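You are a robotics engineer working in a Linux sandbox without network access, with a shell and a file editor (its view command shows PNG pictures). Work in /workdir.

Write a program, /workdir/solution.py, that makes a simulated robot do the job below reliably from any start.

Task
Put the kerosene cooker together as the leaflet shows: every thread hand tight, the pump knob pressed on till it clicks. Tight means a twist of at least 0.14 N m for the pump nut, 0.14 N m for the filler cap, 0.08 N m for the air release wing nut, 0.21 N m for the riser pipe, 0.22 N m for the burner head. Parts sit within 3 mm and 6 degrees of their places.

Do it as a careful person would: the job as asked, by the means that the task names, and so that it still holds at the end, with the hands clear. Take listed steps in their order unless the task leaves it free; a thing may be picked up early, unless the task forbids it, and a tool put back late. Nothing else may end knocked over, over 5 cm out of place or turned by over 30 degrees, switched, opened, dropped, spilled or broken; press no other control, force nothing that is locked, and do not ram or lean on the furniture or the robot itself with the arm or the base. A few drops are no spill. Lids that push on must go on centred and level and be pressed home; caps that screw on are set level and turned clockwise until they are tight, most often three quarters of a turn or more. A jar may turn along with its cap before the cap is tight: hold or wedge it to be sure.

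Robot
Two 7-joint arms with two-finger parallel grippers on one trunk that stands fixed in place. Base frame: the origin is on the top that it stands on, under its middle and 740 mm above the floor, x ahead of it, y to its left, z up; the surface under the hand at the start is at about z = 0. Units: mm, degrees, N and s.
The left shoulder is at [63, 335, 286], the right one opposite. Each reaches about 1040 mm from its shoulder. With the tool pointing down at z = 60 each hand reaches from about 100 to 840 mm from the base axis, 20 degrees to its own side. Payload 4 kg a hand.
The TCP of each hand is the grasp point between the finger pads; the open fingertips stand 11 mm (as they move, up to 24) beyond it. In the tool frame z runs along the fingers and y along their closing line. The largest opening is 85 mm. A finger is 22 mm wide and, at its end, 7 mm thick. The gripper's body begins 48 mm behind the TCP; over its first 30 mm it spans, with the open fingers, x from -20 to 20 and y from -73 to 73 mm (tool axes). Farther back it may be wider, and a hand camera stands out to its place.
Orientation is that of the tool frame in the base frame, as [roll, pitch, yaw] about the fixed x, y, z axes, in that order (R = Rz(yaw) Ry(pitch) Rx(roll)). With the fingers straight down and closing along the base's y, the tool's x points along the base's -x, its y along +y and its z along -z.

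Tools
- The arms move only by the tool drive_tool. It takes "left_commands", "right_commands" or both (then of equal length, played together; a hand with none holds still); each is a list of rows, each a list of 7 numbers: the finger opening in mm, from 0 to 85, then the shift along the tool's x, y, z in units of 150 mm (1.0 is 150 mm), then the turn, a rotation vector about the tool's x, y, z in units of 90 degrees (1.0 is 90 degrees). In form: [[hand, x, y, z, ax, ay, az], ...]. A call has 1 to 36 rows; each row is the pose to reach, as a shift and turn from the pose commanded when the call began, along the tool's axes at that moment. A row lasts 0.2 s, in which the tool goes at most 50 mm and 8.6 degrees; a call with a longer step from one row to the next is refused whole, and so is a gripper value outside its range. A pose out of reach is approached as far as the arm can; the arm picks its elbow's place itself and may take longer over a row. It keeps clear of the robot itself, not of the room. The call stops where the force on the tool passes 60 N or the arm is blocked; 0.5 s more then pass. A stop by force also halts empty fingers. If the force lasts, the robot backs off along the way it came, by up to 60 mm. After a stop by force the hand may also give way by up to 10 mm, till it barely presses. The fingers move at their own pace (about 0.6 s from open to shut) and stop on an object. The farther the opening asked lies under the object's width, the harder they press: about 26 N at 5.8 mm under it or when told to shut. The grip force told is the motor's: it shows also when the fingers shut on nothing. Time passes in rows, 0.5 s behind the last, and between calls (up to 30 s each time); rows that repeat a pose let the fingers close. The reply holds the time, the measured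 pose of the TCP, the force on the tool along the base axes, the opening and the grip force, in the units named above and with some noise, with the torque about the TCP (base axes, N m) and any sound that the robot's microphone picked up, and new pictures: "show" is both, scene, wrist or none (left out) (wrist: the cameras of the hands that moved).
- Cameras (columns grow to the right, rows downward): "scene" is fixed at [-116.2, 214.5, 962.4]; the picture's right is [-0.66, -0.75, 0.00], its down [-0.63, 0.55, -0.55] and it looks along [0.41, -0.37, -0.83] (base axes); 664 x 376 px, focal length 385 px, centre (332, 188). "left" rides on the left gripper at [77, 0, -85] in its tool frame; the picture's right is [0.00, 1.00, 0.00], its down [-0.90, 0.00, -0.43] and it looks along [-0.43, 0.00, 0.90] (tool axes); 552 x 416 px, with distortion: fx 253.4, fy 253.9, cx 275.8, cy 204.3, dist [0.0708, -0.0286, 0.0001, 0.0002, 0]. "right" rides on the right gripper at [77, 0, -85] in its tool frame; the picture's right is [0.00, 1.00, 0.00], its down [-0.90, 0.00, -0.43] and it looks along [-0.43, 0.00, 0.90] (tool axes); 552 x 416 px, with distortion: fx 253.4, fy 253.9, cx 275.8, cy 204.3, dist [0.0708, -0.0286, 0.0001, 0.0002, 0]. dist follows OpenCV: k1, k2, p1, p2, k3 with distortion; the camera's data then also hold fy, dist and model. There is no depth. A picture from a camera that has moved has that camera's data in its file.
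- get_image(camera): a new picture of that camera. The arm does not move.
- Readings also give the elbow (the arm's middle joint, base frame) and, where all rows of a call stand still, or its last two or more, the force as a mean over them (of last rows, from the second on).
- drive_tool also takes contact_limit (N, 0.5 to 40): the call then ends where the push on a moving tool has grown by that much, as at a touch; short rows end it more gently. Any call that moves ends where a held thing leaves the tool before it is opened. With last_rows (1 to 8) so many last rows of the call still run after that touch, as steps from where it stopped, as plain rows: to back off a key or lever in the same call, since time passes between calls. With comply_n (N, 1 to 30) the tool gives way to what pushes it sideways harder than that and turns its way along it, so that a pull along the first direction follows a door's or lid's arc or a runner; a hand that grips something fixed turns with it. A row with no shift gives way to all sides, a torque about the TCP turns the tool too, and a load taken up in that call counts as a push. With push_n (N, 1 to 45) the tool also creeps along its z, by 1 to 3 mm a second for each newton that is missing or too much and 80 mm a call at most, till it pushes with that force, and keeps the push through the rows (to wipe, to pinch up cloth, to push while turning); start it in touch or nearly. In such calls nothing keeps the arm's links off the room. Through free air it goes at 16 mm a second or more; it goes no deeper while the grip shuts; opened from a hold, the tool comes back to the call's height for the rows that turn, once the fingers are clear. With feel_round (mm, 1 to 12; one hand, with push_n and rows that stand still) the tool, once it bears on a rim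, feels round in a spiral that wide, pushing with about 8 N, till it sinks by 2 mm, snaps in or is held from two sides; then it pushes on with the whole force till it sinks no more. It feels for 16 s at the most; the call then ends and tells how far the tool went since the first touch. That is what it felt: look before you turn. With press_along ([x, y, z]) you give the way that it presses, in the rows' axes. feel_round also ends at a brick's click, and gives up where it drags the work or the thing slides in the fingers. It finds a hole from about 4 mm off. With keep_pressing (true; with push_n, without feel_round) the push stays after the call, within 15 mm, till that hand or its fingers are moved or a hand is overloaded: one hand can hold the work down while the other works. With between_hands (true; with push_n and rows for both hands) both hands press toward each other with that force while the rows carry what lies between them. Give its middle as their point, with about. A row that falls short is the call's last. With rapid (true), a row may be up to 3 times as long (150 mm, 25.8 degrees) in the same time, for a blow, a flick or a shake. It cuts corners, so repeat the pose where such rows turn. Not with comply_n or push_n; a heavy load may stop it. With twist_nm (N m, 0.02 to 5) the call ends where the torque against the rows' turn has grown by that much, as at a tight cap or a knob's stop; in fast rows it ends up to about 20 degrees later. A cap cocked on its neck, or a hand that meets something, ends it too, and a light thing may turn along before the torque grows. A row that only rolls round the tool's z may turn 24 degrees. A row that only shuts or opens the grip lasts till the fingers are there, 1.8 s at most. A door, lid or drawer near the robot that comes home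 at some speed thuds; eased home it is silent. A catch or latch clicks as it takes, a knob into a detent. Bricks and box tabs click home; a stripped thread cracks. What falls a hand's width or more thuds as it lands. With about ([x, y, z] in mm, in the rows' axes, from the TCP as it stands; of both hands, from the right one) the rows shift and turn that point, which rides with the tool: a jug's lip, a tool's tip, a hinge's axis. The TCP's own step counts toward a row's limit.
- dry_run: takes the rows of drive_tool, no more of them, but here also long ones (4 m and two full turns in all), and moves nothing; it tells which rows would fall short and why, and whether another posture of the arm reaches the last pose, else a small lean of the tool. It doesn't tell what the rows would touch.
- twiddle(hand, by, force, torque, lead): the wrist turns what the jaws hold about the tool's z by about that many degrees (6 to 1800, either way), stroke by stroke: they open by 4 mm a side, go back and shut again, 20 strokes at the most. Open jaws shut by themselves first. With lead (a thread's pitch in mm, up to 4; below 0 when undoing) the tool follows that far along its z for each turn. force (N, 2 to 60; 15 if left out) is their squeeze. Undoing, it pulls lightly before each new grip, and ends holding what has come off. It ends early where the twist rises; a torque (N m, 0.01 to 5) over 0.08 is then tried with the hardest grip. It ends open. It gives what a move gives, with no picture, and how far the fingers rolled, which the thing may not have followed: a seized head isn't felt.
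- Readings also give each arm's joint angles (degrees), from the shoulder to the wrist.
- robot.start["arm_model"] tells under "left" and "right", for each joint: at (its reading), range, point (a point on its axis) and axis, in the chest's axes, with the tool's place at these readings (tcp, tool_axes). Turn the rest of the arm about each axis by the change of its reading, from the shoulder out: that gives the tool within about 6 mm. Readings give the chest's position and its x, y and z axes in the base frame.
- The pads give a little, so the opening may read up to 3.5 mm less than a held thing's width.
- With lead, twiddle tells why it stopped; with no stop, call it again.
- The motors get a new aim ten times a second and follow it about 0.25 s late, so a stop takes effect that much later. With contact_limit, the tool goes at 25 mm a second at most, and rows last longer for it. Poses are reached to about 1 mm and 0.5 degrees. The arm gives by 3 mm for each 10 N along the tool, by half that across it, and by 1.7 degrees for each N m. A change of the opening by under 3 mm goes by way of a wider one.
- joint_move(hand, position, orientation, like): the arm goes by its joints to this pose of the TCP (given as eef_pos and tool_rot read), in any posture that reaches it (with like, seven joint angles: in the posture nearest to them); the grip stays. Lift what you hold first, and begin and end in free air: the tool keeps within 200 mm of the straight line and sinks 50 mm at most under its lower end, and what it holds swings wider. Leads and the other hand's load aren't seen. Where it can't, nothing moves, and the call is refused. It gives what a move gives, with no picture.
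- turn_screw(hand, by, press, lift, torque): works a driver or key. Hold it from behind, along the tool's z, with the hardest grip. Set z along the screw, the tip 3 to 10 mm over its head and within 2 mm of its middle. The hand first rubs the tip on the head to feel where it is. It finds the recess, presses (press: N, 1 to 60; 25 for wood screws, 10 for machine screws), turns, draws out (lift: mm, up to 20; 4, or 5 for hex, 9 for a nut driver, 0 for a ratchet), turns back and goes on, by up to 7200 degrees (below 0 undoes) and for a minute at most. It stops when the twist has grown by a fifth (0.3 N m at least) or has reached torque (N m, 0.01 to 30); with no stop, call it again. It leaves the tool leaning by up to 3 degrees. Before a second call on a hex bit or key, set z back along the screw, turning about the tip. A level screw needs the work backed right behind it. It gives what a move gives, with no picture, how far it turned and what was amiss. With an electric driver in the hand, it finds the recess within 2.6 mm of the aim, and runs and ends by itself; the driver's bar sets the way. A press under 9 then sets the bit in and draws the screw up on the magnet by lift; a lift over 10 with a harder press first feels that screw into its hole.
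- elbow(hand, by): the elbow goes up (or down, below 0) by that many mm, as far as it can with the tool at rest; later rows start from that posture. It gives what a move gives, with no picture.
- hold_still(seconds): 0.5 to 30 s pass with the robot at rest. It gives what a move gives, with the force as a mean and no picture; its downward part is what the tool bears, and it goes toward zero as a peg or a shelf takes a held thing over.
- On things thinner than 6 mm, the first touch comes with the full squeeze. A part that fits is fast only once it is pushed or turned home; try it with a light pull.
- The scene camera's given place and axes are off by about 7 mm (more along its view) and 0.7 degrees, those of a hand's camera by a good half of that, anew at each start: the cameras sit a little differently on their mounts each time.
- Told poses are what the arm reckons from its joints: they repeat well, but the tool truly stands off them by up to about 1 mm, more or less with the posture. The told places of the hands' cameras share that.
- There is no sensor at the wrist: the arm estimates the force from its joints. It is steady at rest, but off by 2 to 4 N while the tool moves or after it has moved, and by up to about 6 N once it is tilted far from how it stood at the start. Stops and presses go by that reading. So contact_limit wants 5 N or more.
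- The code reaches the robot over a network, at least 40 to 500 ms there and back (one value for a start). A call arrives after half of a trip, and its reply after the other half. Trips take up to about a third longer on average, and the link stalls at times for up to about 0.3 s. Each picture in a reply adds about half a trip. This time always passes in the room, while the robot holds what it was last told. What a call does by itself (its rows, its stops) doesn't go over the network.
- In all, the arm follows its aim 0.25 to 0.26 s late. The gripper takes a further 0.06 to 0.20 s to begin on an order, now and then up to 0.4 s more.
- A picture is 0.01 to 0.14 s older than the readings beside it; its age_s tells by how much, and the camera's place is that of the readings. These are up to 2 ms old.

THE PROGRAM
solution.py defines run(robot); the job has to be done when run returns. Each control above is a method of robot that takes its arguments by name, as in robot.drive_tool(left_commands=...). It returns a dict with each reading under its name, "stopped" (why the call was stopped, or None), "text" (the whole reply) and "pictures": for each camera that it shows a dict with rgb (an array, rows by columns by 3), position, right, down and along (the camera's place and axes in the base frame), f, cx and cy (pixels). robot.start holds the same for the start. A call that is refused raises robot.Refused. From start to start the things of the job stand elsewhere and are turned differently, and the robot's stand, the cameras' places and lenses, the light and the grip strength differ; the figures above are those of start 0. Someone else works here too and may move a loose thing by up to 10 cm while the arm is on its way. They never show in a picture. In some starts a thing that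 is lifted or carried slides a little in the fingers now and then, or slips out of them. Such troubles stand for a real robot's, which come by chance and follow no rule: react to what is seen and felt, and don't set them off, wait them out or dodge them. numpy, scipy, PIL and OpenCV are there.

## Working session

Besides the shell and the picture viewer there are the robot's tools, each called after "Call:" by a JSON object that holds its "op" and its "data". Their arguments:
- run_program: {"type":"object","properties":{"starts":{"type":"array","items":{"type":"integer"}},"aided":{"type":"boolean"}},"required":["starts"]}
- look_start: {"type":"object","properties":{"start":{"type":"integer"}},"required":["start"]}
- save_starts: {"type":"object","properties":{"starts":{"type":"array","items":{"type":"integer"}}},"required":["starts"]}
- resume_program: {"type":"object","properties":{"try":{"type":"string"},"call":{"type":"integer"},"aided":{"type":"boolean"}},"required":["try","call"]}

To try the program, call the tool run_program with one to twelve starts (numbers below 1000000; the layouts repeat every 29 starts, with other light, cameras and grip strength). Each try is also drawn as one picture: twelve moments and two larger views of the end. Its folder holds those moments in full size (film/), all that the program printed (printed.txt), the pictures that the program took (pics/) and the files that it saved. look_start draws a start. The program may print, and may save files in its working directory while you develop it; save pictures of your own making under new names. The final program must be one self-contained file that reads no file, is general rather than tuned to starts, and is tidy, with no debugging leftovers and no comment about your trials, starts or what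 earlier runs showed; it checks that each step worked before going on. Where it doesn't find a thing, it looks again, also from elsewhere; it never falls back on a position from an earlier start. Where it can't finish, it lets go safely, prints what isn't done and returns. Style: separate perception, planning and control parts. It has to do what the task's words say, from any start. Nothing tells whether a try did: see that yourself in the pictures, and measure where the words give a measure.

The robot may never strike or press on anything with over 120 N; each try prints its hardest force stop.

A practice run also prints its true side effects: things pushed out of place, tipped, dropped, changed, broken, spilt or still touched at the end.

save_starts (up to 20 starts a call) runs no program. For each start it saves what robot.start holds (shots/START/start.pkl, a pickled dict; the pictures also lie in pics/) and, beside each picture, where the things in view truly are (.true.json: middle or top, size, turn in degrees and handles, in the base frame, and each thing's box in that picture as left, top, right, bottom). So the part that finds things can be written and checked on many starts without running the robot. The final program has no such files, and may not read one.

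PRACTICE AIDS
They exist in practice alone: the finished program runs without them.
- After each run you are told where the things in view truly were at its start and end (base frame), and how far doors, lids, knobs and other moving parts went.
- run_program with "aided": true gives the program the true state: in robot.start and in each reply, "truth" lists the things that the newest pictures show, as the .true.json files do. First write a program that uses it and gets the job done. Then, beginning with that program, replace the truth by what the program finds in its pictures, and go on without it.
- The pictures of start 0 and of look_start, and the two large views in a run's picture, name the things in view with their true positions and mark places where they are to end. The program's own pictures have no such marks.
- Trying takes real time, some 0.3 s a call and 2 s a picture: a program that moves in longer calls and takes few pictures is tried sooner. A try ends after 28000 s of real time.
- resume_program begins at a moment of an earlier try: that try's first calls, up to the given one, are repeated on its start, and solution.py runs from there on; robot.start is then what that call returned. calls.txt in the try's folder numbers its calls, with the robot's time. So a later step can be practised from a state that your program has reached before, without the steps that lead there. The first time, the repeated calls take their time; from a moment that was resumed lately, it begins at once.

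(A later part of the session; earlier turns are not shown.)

View /workdir/runs/017_start14/film.png

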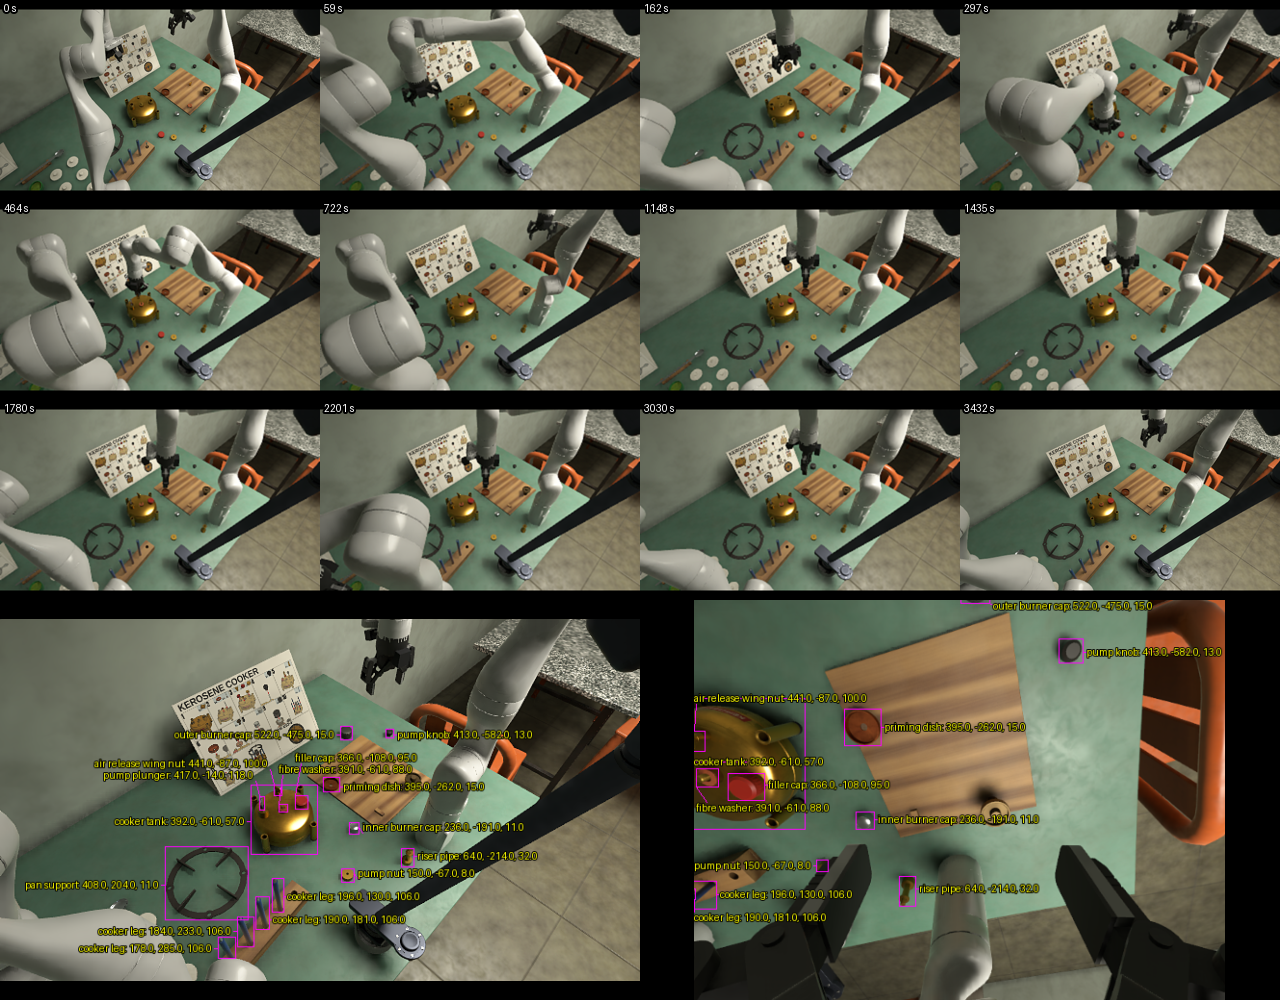

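```bash
cd /workdir; ls; ls src; wc -l src/*.py; cat src/build.sh 2>/dev/null || cat build.sh
```

```text
base1.py
build.sh
c1.py
cam.py
dev.py
e1.py
e10.py
e2.py
e3.py
e4.py
e5.py
e6.py
e7.py
e8.py
e9.py
f1.py
f2.py
g1.py
g10.py
g11.py
g12.py
g2.py
g3.py
g4.py
g5.py
g6.py
g7.py
g8.py
g9.py
mont.py
old
p1.py
p2.py
p3.py
p4.py
p5.py
p6.py
pics
plib.py
pre.py
runs
shots
solution.py
src
start0
t1.py
t2.py
t3.py
t4.py
t5.py
t6.py
t7.py
t8.py
tab.py
tankdims.py
tmp
trace.py
a_head.py
b_shapes.py
c_hand.py
c_kinds.py
d_view.py
e_calib.py
e_find.py
f_kin.py
g_room.py
i_route.py
j_survey.py
k_grasp.py
l_arm.py
m_bench.py
n_job.py
   114 src/a_head.py
   148 src/b_shapes.py
    42 src/c_hand.py
   154 src/c_kinds.py
   195 src/d_view.py
    27 src/e_calib.py
   329 src/e_find.py
    46 src/f_kin.py
    94 src/g_room.py
   117 src/i_route.py
    37 src/j_survey.py
   180 src/k_grasp.py
   132 src/l_arm.py
   203 src/m_bench.py
   266 src/n_job.py
  2084 total
#!/bin/bash
# usage: build.sh [extra files]
cd /workdir
cat src/a_head.py src/b_shapes.py src/c_hand.py src/c_kinds.py src/d_view.py src/e_calib.py src/e_find.py src/f_kin.py src/g_room.py src/i_route.py src/j_survey.py src/k_grasp.py src/l_arm.py src/m_bench.py src/n_job.py "$@" > solution.py
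python -c "import ast;ast.parse(open('solution.py').read())" && wc -l solution.py
```

```bash
cd /workdir/src; cat n_job.py
```

```text
# =============================================================================
# Control: putting the cooker together
# =============================================================================

SQUEEZE = 8.0           # how far under a part's width the fingers are told to shut
SLIP_TWIST = 0.38       # N m at which the pads are to slip on a tight thread, before the tank turns along
FRICTION = 0.4


class Job:
    def __init__(self, robot):
        self.bench = Bench(robot)
        self.planner = Planner(self.bench.room, [arm.linkage for arm in self.bench.arms])
        self.last_used = None

    def carry_out(self, step):
        """Fetch the part for a step and mount it; after a setback, find it again and start over."""
        lost, staged = None, False
        for _ in range(10):
            try:
                self.put_back()
                thing, lost = self.bench.locate(step.kind) if lost is None else self.bench.search(step.kind, lost), None
                arm, plan = self.take(thing, step, staged)
                if plan.spot is None:
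                    return self.mount(arm, step)
                self.set_down(arm, plan.spot)
                staged = True
            except Setback as setback:
                print(f"{step.kind.name}: {setback}")
                lost, staged = setback.spot, False
        raise Setback(f"the {step.kind.name} could not be mounted")

    def plan(self, thing, step, staged):
        """How to take a part; one that was set down for a better grip shouldn't be set down the same way again."""
        for most_tilt in [tilt_of(thing.pose) - 45] * staged + [tilt_of(thing.pose) + 10]:
            plan = self.planner.choose(thing, step, self.bench.tank.pose, most_tilt, self.last_used)
            if plan:
                return plan
        self.bench.room.remove(thing)
        raise Setback("there is no way to take it", thing.middle)

    def take(self, thing, step, staged):
        """Close in on a part, looking at it on the way, and lift it; tell the arm and its plan."""
        for _ in range(4):
            plan = self.plan(thing, step, staged)
            arm, part, views = self.bench.arm_of(plan.linkage), plan.part, []
            self.last_used = plan.linkage
            arm.grip(plan.grip.hold.width + PICK_GAP)
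            self.bench.travel(arm, self.planner.stand_off(arm.linkage, part @ plan.grip.pose).pose)
            while len(views) < 2 and pose_gap(part, plan.part, thing.kind.radius) < 6:
                if views:
                    arm.glide(part @ plan.grip.pose @ shift(z=-45))
                views.append(self.bench.look(arm))
                thing = self.bench.confirm(thing, views)
                part = turned_like(thing.kind, thing.pose, plan.part)
            if pose_gap(part, plan.part, thing.kind.radius) < 6:
                self.lift(arm, thing, part, plan.grip)
                return arm, plan
        raise Setback("the pictures of it don't agree")

    def lift(self, arm, thing, part, grip):
        tool, opening = part @ grip.pose, arm.opening
        arrived = not arm.probe(tool, 10, pace=5) or pose_gap(arm.pose, tool, 0) < 2
        if arrived:
            arm.grip(grip.hold.width - SQUEEZE)
        if not arrived or not arm.holds(grip.hold) or arm.width > grip.hold.width + 2.5:
            arm.grip(opening)
            arm.glide(tool @ shift(z=-60))
            raise Setback("the fingers didn't close on it" if arrived else "the hand met something on the way to it")
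        held = inverse(arm.pose) @ part
        arm.load = Load(thing.kind, grip, shift(*(held - inverse(grip.pose))[:3, 3] * [1, 0, 1]) @ inverse(grip.pose), part)
        self.bench.room.remove(thing)
        arm.glide((raised(arm.linkage, tool, self.planner.lift_needed(thing.kind, part)) or self.planner.stand_off(arm.linkage, tool)).pose, 20)

    def check_hold(self, arm):
        """Look at the part in a hand, which may have slid; tell the view."""
        view = arm.look().mask_fingers()
        seen = find_in_hand(view, arm.load.kind, arm.load.held, self.bench.room.things)
        if seen.quality > DOUBTFUL:
            arm.load.held = seen.pose
        return view

    def release(self, arm):
        if arm.load:
            hold, arm.load = arm.load.grip.hold, None
            arm.grip(hold.width + SEAT_GAP)
        arm.glide(arm.aim @ shift(z=-45), 15)

    def set_down(self, arm, spot):
        load = arm.load
        self.bench.travel(arm, shift(z=45) @ spot @ inverse(load.held))
        self.check_hold(arm)
        arm.glide(shift(z=38 if load.kind in (LEG, PLUNGER) else 8) @ spot @ inverse(load.held))
        arm.probe(shift(z=-3) @ spot @ inverse(load.held), 6)
        self.bench.room.add(Thing(load.kind, spot))
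        self.release(arm)

    def put_back(self):
        """Return whatever a failed attempt has left in a hand."""
        for arm in self.bench.arms:
            if arm.load:
                self.set_down(arm, arm.load.origin)

    def mount(self, arm, step):
        spin, sweep = self.insert(arm, step)
        if step.thread:
            spin = Screwing(arm, step, spin, sweep).run()
        elif step.kind is KNOB:
            self.click_home(arm)
        self.release(arm)
        self.verify(arm, step.kind, step.place @ turn(Z, spin))

    def align(self, arm, step):
        """Bring the held part to just above what it goes onto; tell its turn there and the sweep of a stroke."""
        load, tank = arm.load, self.bench.tank

        def tool(height):
            return tank.pose @ shift(*step.at, step.entry + height) @ turn(Z, spin) @ inverse(load.held)

        for _ in range(4):
            slid = pose_gap(inverse(load.held), load.grip.pose, 30) > 3
            cost, spin, sweep = self.planner.seating(arm.linkage, Grip(load.grip.hold, inverse(load.held), 1) if slid else load.grip, step, tank.pose)
            if cost == math.inf:
                raise Setback("this grip can't seat it")
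            self.bench.travel(arm, tool(HOVER))
            for height, lower, allowed in ((HOVER, 7, 6), (7, 2.5, 2.5)):
                view = self.check_hold(arm)
                self.bench.sight_cooker(view, [(load.kind.solids, view.tool @ load.held)])
                if pose_gap(arm.aim, tool(height), 20) > allowed:
                    break
                arm.glide(tool(lower), 8)
            else:
                return spin, sweep
        raise Setback("it can't be lined up")

    def insert(self, arm, step):
        """Lower the held part until it rests on its seat or thread; tell its turn and the sweep of a stroke."""
        for attempt in range(4):
            spin, sweep = self.align(arm, step)
            start = arm.aim

            def depth():
                return (arm.pose @ arm.load.held - self.bench.tank.pose)[2, 3] - step.seat

            touched = arm.probe(shift(z=-depth() - 4) @ arm.aim, 6)
            if touched and depth() > step.give and attempt > 0:
                arm.feel_round()
                touched = arm.probe(shift(z=-depth() - 4) @ arm.aim, 6)
            if touched and depth() <= step.give:
                return spin, sweep
            arm.glide(shift(z=start[2, 3] - arm.aim[2, 3] + 10) @ arm.aim, 8)
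        raise Setback("it doesn't go on")

    def click_home(self, arm):
        for force in (18, 30):
            arm.probe(shift(z=-16) @ arm.aim, force)
            if any("snap" in sound for sound in arm.sounds[-4:]):
                return
        arm.glide(shift(z=30) @ arm.aim, 8)
        raise Setback("it doesn't click")

    def verify(self, arm, kind, place):
        """See that a part sits in its place, and count it as part of the cooker."""
        view = arm.look().mask_fingers()
        thing = Thing(kind, self.bench.tank.pose @ place)
        self.bench.fitted[thing] = place
        self.bench.room.add(thing)
        self.bench.sight_cooker(view, [])
        find_on_cooker([view], thing, self.bench.room.apart_from(thing))

    def stand_clear(self):
        """Put down what a hand still holds, and take both hands away from the work."""
        for arm in self.bench.arms:
            try:
                if arm.load:
                    self.set_down(arm, arm.load.origin)
                if self.bench.tank:
                    self.bench.park(arm, beads([self.bench.tank.middle, self.bench.tank.middle + 500 * Z]))
            except Setback as setback:
                print(f"while standing clear: {setback}")


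class Screwing:
    """Turns a part that rests on its thread, stroke by stroke, until the pads feel it tight."""

    def __init__(self, arm, step, spin, sweep):
        self.arm, self.step, self.load, self.hold = arm, step, arm.load, arm.load.grip.hold
        self.first, self.last, self.angle, self.turned = spin, spin - sweep, spin, 0.0
        self.frame = shift(*(arm.aim @ arm.load.held)[:3, 3]) @ turn(Z, heading((arm.aim @ arm.load.held)[:3, 0]) - spin)
        self.grip = inverse(arm.load.held)
        self.needed = 360 * step.thread.travel / step.thread.pitch
        self.force = SLIP_TWIST / (FRICTION * self.hold.width / 1000) if self.hold.is_round else math.inf
        self.under = arm.width - arm.opening

    def sunk(self, turned):
        return shift(z=-np.clip(turned, 0, self.needed) * self.step.thread.pitch / 360) @ self.frame

    def stroke(self, end):
        """Turn the part and let go of it; tell the twist with which it held against that."""
        arm, turned = self.arm, self.turned + self.angle - end
        gently = not self.hold.is_round and turned > self.needed - 150
        poses = arc(shift(z=-0.5) @ self.sunk(turned), self.grip, self.angle, end, gently)
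        if arm.drive(poses + poses[-1:] * 2, **({} if self.hold.is_round else {"twist_nm": 0.3})):
            middle = (self.angle + end) / 2
            end = middle + heading((inverse(self.frame @ turn(Z, middle)) @ arm.aim @ inverse(self.grip))[:3, 0])
        self.turned, self.angle, twist = self.turned + self.angle - end, end, arm.twist
        self.under = min(SQUEEZE, min(self.under, 5.8) * self.force / max(arm.squeeze, 1))
        arm.load = None
        arm.grip(turning_width(self.step.kind, self.hold) + SEAT_GAP)
        return twist - arm.twist

    def take_hold(self, start):
        """Turn the open hand back to an angle, or as far as a flat part allows, and close it again."""
        arm, period = self.arm, self.step.kind.period
        if not self.hold.is_round:
            start = self.angle + period * int((start - self.angle) / period + 0.03 * np.sign(start - self.angle))
        self.grip, self.frame[2, 3] = self.load.grip.pose, self.step.seat + self.step.thread.travel
        poses = arc(self.sunk(self.turned), self.grip, self.angle, start)
        arm.lift_elbow()
        stopped = arm.drive(straight_line(arm.aim, poses[0], 10) + poses[1:], self.hold.width - self.under)
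        self.angle, self.load.held = start, inverse(self.grip)
        if stopped or not arm.holds(self.hold):
            arm.grip(self.hold.width + SEAT_GAP)
            arm.glide(arm.aim @ shift(z=-60))
            raise Setback("the fingers lost it between two strokes", self.frame[:3, 3])
        arm.load = self.load

    def run(self):
        """Tell the part's turn when it is tight, with the open fingers still around it."""
        resisted, wanted = 0, 1.1 * self.step.thread.tight + 0.06
        while True:
            twist = self.stroke(self.last)
            resisted = resisted + 1 if twist > 0.13 else 0
            tight = resisted > (0 if twist > wanted else 1)
            if tight and self.turned > 0.6 * self.needed:
                return self.angle
            if tight or self.turned > self.needed + 720:
                self.take_off(tight)
            self.take_hold(self.first)

    def take_off(self, jammed):
        """Undo a part that has jammed or never caught, and lift it."""
        while jammed and self.turned > -200:
            self.take_hold(self.last)
            self.stroke(self.first)
        self.take_hold(self.angle)
        if self.arm.probe(shift(z=self.step.entry + 10 - (self.arm.aim @ self.load.held)[2, 3]) @ self.arm.aim, 7):
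            self.arm.load = None
            self.arm.grip(self.hold.width + SEAT_GAP)
            self.arm.glide(self.arm.aim @ shift(z=-60))
            raise Setback("it neither tightens nor comes off", self.frame[:3, 3])
        raise Setback("it jammed on the thread" if jammed else "the thread didn't catch")


def run(robot):
    job, steps = Job(robot), list(STEPS)
    try:
        job.bench.survey()
        while steps:
            job.carry_out(steps[0])
            print(f"{steps.pop(0).kind.name}: done")
    except Setback as setback:
        print(f"Stopped: {setback}. Not done: {', '.join(step.kind.name for step in steps)}.")
    job.stand_clear()
```

```bash
cd /workdir/src; cat a_head.py b_shapes.py c_hand.py c_kinds.py
```

```text
"""Assemble the kerosene cooker of the leaflet with a two-armed robot."""
import copy
import itertools
import math
from dataclasses import dataclass, field
from functools import cached_property, lru_cache

import cv2
import numpy as np
from scipy import ndimage
from scipy.spatial import ConvexHull, cKDTree
from scipy.spatial.distance import cdist
from scipy.spatial.transform import Rotation

# =============================================================================
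# Geometry (mm and degrees; a pose is a 4 x 4 matrix)
# =============================================================================

X, Y, Z = np.eye(3)


def unit(v):
    v = np.asarray(v, float)
    return v / np.maximum(np.linalg.norm(v, axis=-1, keepdims=True), 1e-9)


def pose_of(position=(0, 0, 0), axes=np.eye(3)):
    pose = np.eye(4)
    pose[:3, :3], pose[:3, 3] = axes, position
    return pose


def shift(x=0.0, y=0.0, z=0.0):
    return pose_of((x, y, z))


def turn(axis, degrees=1.0):
    return pose_of(axes=Rotation.from_rotvec(np.multiply(axis, math.radians(degrees))).as_matrix())


def inverse(pose):
    return pose_of(-pose[:3, :3].T @ pose[:3, 3], pose[:3, :3].T)


def carry(pose, points):
    return np.asarray(points, float) @ pose[:3, :3].T + pose[:3, 3]


def nudge(six):
    """The pose for a shift and a rotation vector."""
    return shift(*six[:3]) @ turn(six[3:])


def rotation_vector(pose):
    return Rotation.from_matrix(pose[:3, :3]).as_rotvec(degrees=True)


def unwrapped(vectors):
    """Rotation vectors, each lengthened by whole turns so that it continues the one before."""
    chain = [np.zeros(3)]
    for vector in vectors:
        chain.append(min((vector + 360 * k * unit(vector) for k in (0, -1, 1)), key=lambda v: np.linalg.norm(v - chain[-1])))
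    return np.array(chain[1:])


def angle_between(a, b):
    return math.degrees(math.acos(np.clip(unit(a) @ unit(b), -1, 1)))


def tilt_of(pose):
    return angle_between(pose[:3, 2], Z)


def heading(v):
    return math.degrees(math.atan2(v[1], v[0]))


def bearing(degrees):
    return np.array([math.cos(math.radians(degrees)), math.sin(math.radians(degrees)), 0.0])


def wrapped(degrees, period=360.0):
    return (degrees + period / 2) % period - period / 2


def flat_distance(a, b):
    return math.hypot(a[0] - b[0], a[1] - b[1])


def pose_gap(a, b, reach):
    """How far apart two poses are, counting a turn by how far it moves points at some distance from their origin."""
    return np.linalg.norm((a - b)[:3, 3]) + reach * math.radians(np.linalg.norm(rotation_vector(inverse(a) @ b)))


def lattice(*axes):
    return np.stack(np.meshgrid(*axes, indexing="ij"), -1).reshape(-1, len(axes))


def span(reach, step):
    return np.arange(-int(reach / step), int(reach / step) + 1) * float(step)


def shifted(pose, offsets):
    poses = np.tile(pose, (len(offsets), 1, 1))
    poses[:, :3, 3] += offsets
    return poses


def beads(corners, spacing=25):
    """Points strung along a chain of straight lines."""
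    return np.concatenate([np.linspace(a, b, 2 + int(np.linalg.norm(np.subtract(b, a)) / spacing))
                           for a, b in itertools.pairwise(corners)])


class Lathe:
    """A solid of revolution about an upright axis; its outline (radius, height) runs anticlockwise."""

    def __init__(self, outline, at=(0, 0)):
        self.at = np.array([*at, 0.0])
        self.a = np.array(outline, float)
        self.b = np.roll(self.a, -1, axis=0)
        self.normal = unit((self.b - self.a)[:, ::-1] * [1, -1])
        self.faces = np.flatnonzero(self.a[:, 0] + self.b[:, 0] > 0)

    def _points(self, radius, angle, height):
        return np.stack(np.broadcast_arrays(radius * np.cos(angle), radius * np.sin(angle), height), -1)

    def edges(self, eye, spacing):
        """Points, tangents and outward directions of the creases and outlines that may show from the eye."""
        eye = eye - self.at
        away, facing = max(math.hypot(eye[0], eye[1]), 1e-6), math.atan2(eye[1], eye[0])
        found = []
        for k in self.faces:
            (r, z), n, before = self.a[k], self.normal[k], self.normal[k - 1]
            if r > 0:
                count = max(8, int(2 * math.pi * r / spacing))
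                angle = np.arange(count) * 2 * math.pi / count
                sight = np.c_[away * np.cos(angle - facing) - r, np.full(count, eye[2] - z)]
                front, front_before = sight @ n > 0, sight @ before > 0
                angle = angle[front | front_before if n @ before < 0.87 else front != front_before]
                out = unit(n + before)
                found.append((self._points(r, angle, z), self._points(1, angle + math.pi / 2, 0),
                              self._points(out[0], angle, out[1])))
            if n[0] > 0.05:
                cosine = (n[0] * r - n[1] * (eye[2] - z)) / (n[0] * away)
                if abs(cosine) < 1:
                    run = self.b[k] - self.a[k]
                    count = max(1, round(math.hypot(*run) / spacing))
                    along = np.tile(self.a[k] + np.outer((np.arange(count) + 0.5) / count, run), (2, 1))
                    angle = facing + np.repeat([-1, 1], count) * math.acos(cosine)
                    found.append((self._points(along[:, 0], angle, along[:, 1]),
                                  self._points(run[0], angle, run[1]), self._points(n[0], angle, n[1])))
        points, tangents, outward = map(np.concatenate, zip(*found))
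        return points + self.at, unit(tangents), outward

    def skin(self, spacing):
        """Points spread evenly over the surface, with their normals."""
        found = []
        for k in self.faces:
            run = self.b[k] - self.a[k]
            rings = max(1, round(math.hypot(*run) / spacing))
            for r, z in self.a[k] + np.outer((np.arange(rings) + 0.5) / rings, run):
                count = max(3, int(2 * math.pi * r / spacing))
                angle = np.arange(count) * 2 * math.pi / count
                found.append((self._points(r, angle, z), self._points(self.normal[k, 0], angle, self.normal[k, 1])))
        points, normals = map(np.concatenate, zip(*found))
        return points + self.at, normals

    def hides(self, points, eye):
        """Which of the points lie behind this solid."""
        p, d = points - self.at, eye - points
        qa, qb, qc = [v[:, None] for v in ((d[:, :2] ** 2).sum(1), (p[:, :2] * d[:, :2]).sum(1), (p[:, :2] ** 2).sum(1))]
        (r0, z0), (r1, z1) = self.a[self.faces].T, self.b[self.faces].T
        pz, dz, flat = p[:, 2:], d[:, 2:], z0 == z1
        with np.errstate(all="ignore"):
            t = (z0[flat] - pz) / dz
            radius = np.sqrt(qa * t * t + 2 * qb * t + qc)
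            hit = ((t > 0) & (t < 1) & ((radius - r0[flat]) * (radius - r1[flat]) <= 0)).any(1)
            r0, z0, r1, z1 = r0[~flat], z0[~flat], r1[~flat], z1[~flat]
            slope = (r1 - r0) / (z1 - z0)
            u, v = r0 + slope * (pz - z0), slope * dz
            a, b, c = qa - v * v, qb - u * v, qc - u * u
            root = np.sqrt(b * b - a * c)
            for t in ((-b - root) / a, (-b + root) / a):
                z = pz + t * dz
                hit |= ((t > 0) & (t < 1) & ((z - z0) * (z - z1) <= 0)).any(1)
        return hit


class Plate:
    """A convex outline (x, z), anticlockwise, drawn out along y from `near` to `far` and then placed."""

    def __init__(self, outline, near, far, place=np.eye(4)):
        outline = np.array(outline, float)
        n = len(outline)
        self.corners = carry(place, [(x, y, z) for y in (near, far) for x, z in outline])
        side = unit((np.roll(outline, -1, axis=0) - outline)[:, ::-1] * [1, -1])
        self.normals = np.array([(x, 0, z) for x, z in side] + [-Y, Y]) @ place[:3, :3].T
        self.offsets = (self.normals @ self.corners.T).max(1)
        self.lines = [line for k in range(n) for line in (
            (k, (k + 1) % n, k, n), (n + k, n + (k + 1) % n, k, n + 1), (k, n + k, k, (k - 1) % n))]

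    def edges(self, eye, spacing):
        front = self.normals @ eye > self.offsets
        found = []
        for i, j, f, g in self.lines:
            if front[f] != front[g] or front[f] and self.normals[f] @ self.normals[g] < 0.6:
                run = self.corners[j] - self.corners[i]
                count = max(1, round(np.linalg.norm(run) / spacing))
                found.append((self.corners[i] + np.outer((np.arange(count) + 0.5) / count, run),
                              np.tile(unit(run), (count, 1)), np.tile(unit(self.normals[f] + self.normals[g]), (count, 1))))
        return tuple(map(np.concatenate, zip(*found))) if found else (np.zeros((0, 3)),) * 3

    def skin(self, spacing):
        found = []
        for normal, offset in zip(self.normals, self.offsets):
            corners = self.corners[self.corners @ normal > offset - 1e-6]
            u = unit(corners[1] - corners[0])
            basis = np.array([u, np.cross(normal, u)])
            low, high = (corners @ basis.T).min(0), (corners @ basis.T).max(0)
            counts = np.maximum(1, np.round((high - low) / spacing)).astype(int)
            cells = (np.array(list(np.ndindex(*counts))) + 0.5) / counts
            points = (low + cells * (high - low)) @ basis + offset * normal
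            points = points[(points @ self.normals.T < self.offsets + 1e-6).all(1)]
            found.append((points, np.tile(normal, (len(points), 1))))
        return tuple(map(np.concatenate, zip(*found)))

    def distance(self, points):
        """How far outside the plate each point lies at the least; below zero inside."""
        return (points @ self.normals.T - self.offsets).max(1)

    def hides(self, points, eye):
        rate = (eye - points) @ self.normals.T
        t = (self.offsets - points @ self.normals.T) / np.where(np.abs(rate) < 1e-9, 1e-9, rate)
        enter = np.where(rate <= -1e-9, t, 0).max(1)
        return np.maximum(enter, 0) < np.minimum(np.where(rate > -1e-9, t, 1).min(1), 1)


def rectangle(x0, x1, z0, z1):
    return [(x0, z0), (x1, z0), (x1, z1), (x0, z1)]


def post(outline, at=(0, 0)):
    """A solid of revolution that is closed on its axis."""
    return Lathe([(0, outline[0][1]), *outline, (0, outline[-1][1])], at)


def skin_of(solids, spacing):
    return tuple(map(np.concatenate, zip(*(solid.skin(spacing) for solid in solids))))


def hidden(points, eye, bodies):
    """Which points lie behind any of the bodies, each given as (solids, pose)."""
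    behind = np.zeros(len(points), bool)
    for solids, pose in bodies:
        back = inverse(pose)
        local, local_eye = carry(back, points), carry(back, eye)
        for solid in solids:
            behind[~behind] = solid.hides(local[~behind], local_eye)
    return behind


def fingertip(width):
    """How far the fingertips stand beyond the tool's centre at an opening."""
    return 24.2 - 57.15 + math.sqrt(57.15 ** 2 - (width / 2 - 5) ** 2)


def both_sides(outline, depth):
    return [Plate(outline, -depth, depth, turn(Z, side)) for side in (90, -90)]


def pads(width):
    tip = fingertip(width)
    return both_sides(rectangle(width / 2 + 0.15, width / 2 + 6.8, tip - 37.1, tip), 10.85)


def fingers(width):
    """The fingers, their links and the palm, in the tool's frame."""
    y, tip, wide = width / 2, fingertip(width), 62 + width / 8
    return (both_sides([(y, tip - 38), (y + 14, tip - 38), (y + 12, tip - 14), (y + 7, tip), (y, tip)], 11)
            + both_sides([(5, -78), (wide, -78), (wide, -62), (y + 31, tip - 46), (y + 13, tip - 35), (y + 1, tip - 38)], 20)
            + [Plate(rectangle(-20, 20, -78, -48), -38, 38)])


WRIST = [Plate([47 * bearing(45 * k + 22.5)[:2] for k in range(8)], 78, 340, turn(X, -90)),
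         Plate(rectangle(-54, 100, -130, -76), -19, 19), Plate(rectangle(30, 76, -172, -128), -48, 48)]


@lru_cache(maxsize=None)
def hand_solids(width):
    return fingers(width) + WRIST


@lru_cache(maxsize=None)
def hand_points(width):
    """Points all over the hand, with its camera and wrist."""
    return np.concatenate([skin_of(hand_solids(width), 24)[0], *(plate.corners for plate in hand_solids(width))])


def hand_down(position, camera_side):
    """The tool's pose with the fingers down and the camera on the side of that bearing."""
    return shift(*position) @ turn(Z, camera_side) @ turn(X, 180)


@dataclass(frozen=True)
class Hold:
    """A stretch of a part that the pads can close on, along the z of `frame` and across its y."""
    low: float
    high: float
    width: float
    floor: float                # the fingers stay above this height of the upright part
    frame: tuple = (0.0, 0.0)   # its bearing and distance from the part's axis
    is_round: bool = True


@dataclass(frozen=True)
class Thread:
    travel: float       # from resting on the thread to seated
    pitch: float
    tight: float        # N m


@dataclass(eq=False)
class Kind:
    """A kind of thing. Its frame has the origin under its middle and z up when it stands as in the cooker."""
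    name: str
    solids: list
    colour: tuple               # logarithms of green / red and green / blue against grey, and of brightness against the table
    holds: tuple = ()
    rests: tuple = (0,)         # the tilts at which it can lie still
    period: float = 0.0         # the turn about z after which it looks the same; 0 if it is round
    filling: tuple = ()         # solids that take up room but whose edges can't be foretold

    @cached_property
    def skin(self):
        size = np.ptp(skin_of(self.solids, 10)[0], axis=0).prod() ** (1 / 3)
        return skin_of(self.solids, np.clip(size / 14, 2.0, 5.0))

    @cached_property
    def points(self):
        rims = [solid.edges(np.array([1.0, 2.0, height]), 3.0)[0] for solid in self.solids for height in (-900, 900)]
        return np.concatenate([self.skin[0], *rims, *(solid.skin(3.0)[0] for solid in self.filling)])

    @cached_property
    def hull(self):
        return self.points[ConvexHull(self.points).vertices]

    @cached_property
    def height(self):
        return self.points[:, 2].max()

    @cached_property
    def middle(self):
        return self.height / 2 * Z

    @cached_property
    def radius(self):
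        return np.linalg.norm(self.hull - self.middle, axis=1).max()


@dataclass(eq=False)
class Thing:
    kind: Kind
    pose: np.ndarray
    quality: float = 1.0        # how well the pictures bear it out, from 0 to 1
    edges: int = 0              # how many points of its edges they showed

    @property
    def evidence(self):
        return self.quality * self.edges ** 0.3 * (1 if tilt_of(self.pose) < 1 else 0.92)

    @property
    def points(self):
        return carry(self.pose, self.kind.points)

    @property
    def middle(self):
        return carry(self.pose, self.kind.middle)

    @property
    def body(self):
        return self.kind.solids, self.pose


BRASS, WOOD, IRON = (-0.27, 0.75, -0.2), (-0.25, 0.28, -0.27), (-0.02, 0.02, -0.6)
PUMP_AT, FILLER_AT, AIR_AT = (54, 0), (-54, 0), (0, -56)
SOCKETS = [tuple(97 * bearing(45 + 90 * k)[:2]) for k in range(4)]

TANK = Kind("tank", [
    post([(70, 10), (80, 14), (84, 20), (85, 28), (85, 50), (83.5, 57), (79, 63), (70, 68), (50, 73), (25, 76), (1, 77)]),
    post([(14.4, 50), (14.4, 103), (10.5, 103), (10.5, 113), (7.6, 113), (7.6, 52)], PUMP_AT),
    post([(15.6, 50), (15.6, 85), (11.6, 85), (11.6, 95), (8.8, 95), (8.8, 52)], FILLER_AT),
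    post([(13, 50), (13, 85.4), (4, 85.4), (4, 93.7)]),
    post([(7.5, 50), (7.5, 85.1), (3, 85.1), (3, 92.4)], AIR_AT),
    *(post([(9.5, 0), (9.5, 75), (7.6, 75), (6, 73), (6, 20)], at) for at in SOCKETS)], BRASS, period=360)
BOARD = Kind("parts board", [Plate(rectangle(-150, 150, 0, 8), -135, 135)], WOOD, period=180)
STAND = Kind("washer's stand", [Plate(rectangle(-15, 15, 0, 8), -6, 6)], WOOD, period=180)
RACK = Kind("rod holder", [Plate(rectangle(-130, 130, 0, 40), -28, 28)], WOOD, period=180)
RACK_HOLES = [(52.0 * k, 0.0, 6.0) for k in range(-2, 3)]

WASHER = Kind("fibre washer", [Lathe(rectangle(5.5, 12.1, 0, 3))], (-0.56, 0.31, -0.28), (Hold(0, 3, 24.2, -2),))
PLUNGER = Kind("pump plunger", [post([(7.3, 0), (7.3, 10), (3, 10), (3, 78), (1.8, 80)])], (-0.03, 0.05, -0.2),
               (Hold(60, 78, 6, 58),), (93,))
WING_NUT = Kind("air release wing nut", [post([(6.5, 0), (6.5, 13)]), Plate(rectangle(-12.6, 12.6, 13, 28), -2, 2)], BRASS,
                (Hold(14, 28, 4, 14, is_round=False),), (0, 100), 180)
FILLER_CAP = Kind("filler cap", [Lathe([(0, 10), (12, 10), (12, 0), (17.3, 0), (17.3, 14), (14.1, 17), (0, 17)])],
                  (-1.0, 0.1, -0.7), (Hold(0, 14, 34.6, 4),), (0, 90, 180))
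PUMP_NUT = Kind("pump nut", [Lathe([(3.1, 10), (11, 10), (11, 0), (15.9, 0), (15.9, 15), (3.1, 15)])], BRASS,
                (Hold(0, 15, 31.8, 3),), (0, 90, 180))
KNOB = Kind("pump knob", [post([(4, 8), (4, 0), (7.6, 0), (7.6, 8.7), (13, 12.3), (13, 20.3), (9.1, 25)])], (-0.02, 0.02, -0.76),
            (Hold(12.3, 20.3, 26, 9),), (0, 68, 90, 180))
RISER = Kind("riser pipe", [post([(13.6, 0), (13.6, 14), (6.7, 14), (6.7, 46.8), (10.4, 46.8), (10.4, 50), (4.4, 50), (4.4, 63)])],
             BRASS, (Hold(0, 14, 27.2, 3),), (0, 94))
DISH = Kind("priming dish", [Lathe([(5.4, 0), (26, 0), (26, 13), (24.6, 13), (24.6, 2), (5.4, 2)])], (-0.54, 0.39, -0.4),
            (Hold(0, 13, 52, 2),), (0, 180))
HEAD = Kind("burner head", [post([(11.3, 0), (11.3, 16), (7, 19)]),
                            post([(25, 36), (25, 46), (22.5, 46), (22.5, 40), (9.3, 40), (9.3, 52)])],
            (-0.2, 0.32, -0.4), (Hold(36, 46, 50, 32),), (0, 71, 162), filling=(post([(10, 18), (17, 25), (17, 36)]),))
INNER_CAP = Kind("inner burner cap", [Lathe([(0, 18), (9.7, 18), (9.7, 0), (13.5, 0), (13.5, 18.4), (8, 20.3), (0, 21)])],
                 (0.04, 0.0, -0.13), (Hold(0, 18.4, 27, 9),), (0, 90, 180))
OUTER_CAP = Kind("outer burner cap", [Lathe([(0, 25), (18, 25), (18, 0), (21, 0), (21, 26), (12, 28.3), (0, 29)])], IRON,
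                 (Hold(0, 26, 42, 12),), (0, 90, 180))
LEG = Kind("cooker leg", [post([(6, 0), (6, 185), (3.5, 185), (3.5, 193), (1, 199)])], (0.22, -0.25, -0.7),
           (Hold(155, 182, 12, 155),), (90,))
PAN_SUPPORT = Kind("pan support", [
    Lathe(rectangle(88, 105, 0, 3)), *(Lathe(rectangle(4, 11, 0, 4), at) for at in SOCKETS),
    *(Plate([(88, 3), (105, 3), (105, 22), (44, 22), (44, 12)], -2, 2, turn(Z, 90 * k)) for k in range(4))], IRON,
    tuple(Hold(9, 22, 4, 8, (0, x), False) for x in (-56, 56)), period=90)
SMALL_PARTS = (WASHER, WING_NUT, FILLER_CAP, PUMP_NUT, KNOB, RISER, DISH, HEAD, INNER_CAP, OUTER_CAP)


@dataclass(frozen=True)
class Step:
    """A step of the leaflet; heights are those of the part's foot over the table."""
    kind: Kind
    at: tuple
    entry: float        # clear above what it goes onto
    seat: float         # home
    thread: Thread = None

    @property
    def place(self):
        return shift(*self.at, self.seat)

    @property
    def give(self):
        """How far above its seat the part may come to rest when it is merely lowered."""
        return self.thread.travel + 2 if self.thread else 8.5 if self.kind is KNOB else 4


STEPS = (Step(WASHER, (0, 0), 94, 86), Step(PLUNGER, PUMP_AT, 113, 78),
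         Step(WING_NUT, AIR_AT, 93, 86, Thread(6.0, 1.0, 0.08)), Step(FILLER_CAP, FILLER_AT, 95, 86, Thread(4.5, 1.5, 0.14)),
         Step(PUMP_NUT, PUMP_AT, 158, 104, Thread(4.5, 1.5, 0.14)), Step(KNOB, PUMP_AT, 158, 149),
         Step(RISER, (0, 0), 94, 89, Thread(4.5, 1.5, 0.21)), Step(DISH, (0, 0), 152, 139),
         Step(HEAD, (0, 0), 152, 141, Thread(5.0, 1.5, 0.22)), Step(INNER_CAP, (0, 0), 193, 181), Step(OUTER_CAP, (0, 0), 202, 181),
         *(Step(LEG, at, 75, 30) for at in SOCKETS), Step(PAN_SUPPORT, (0, 0), 229, 216))
```

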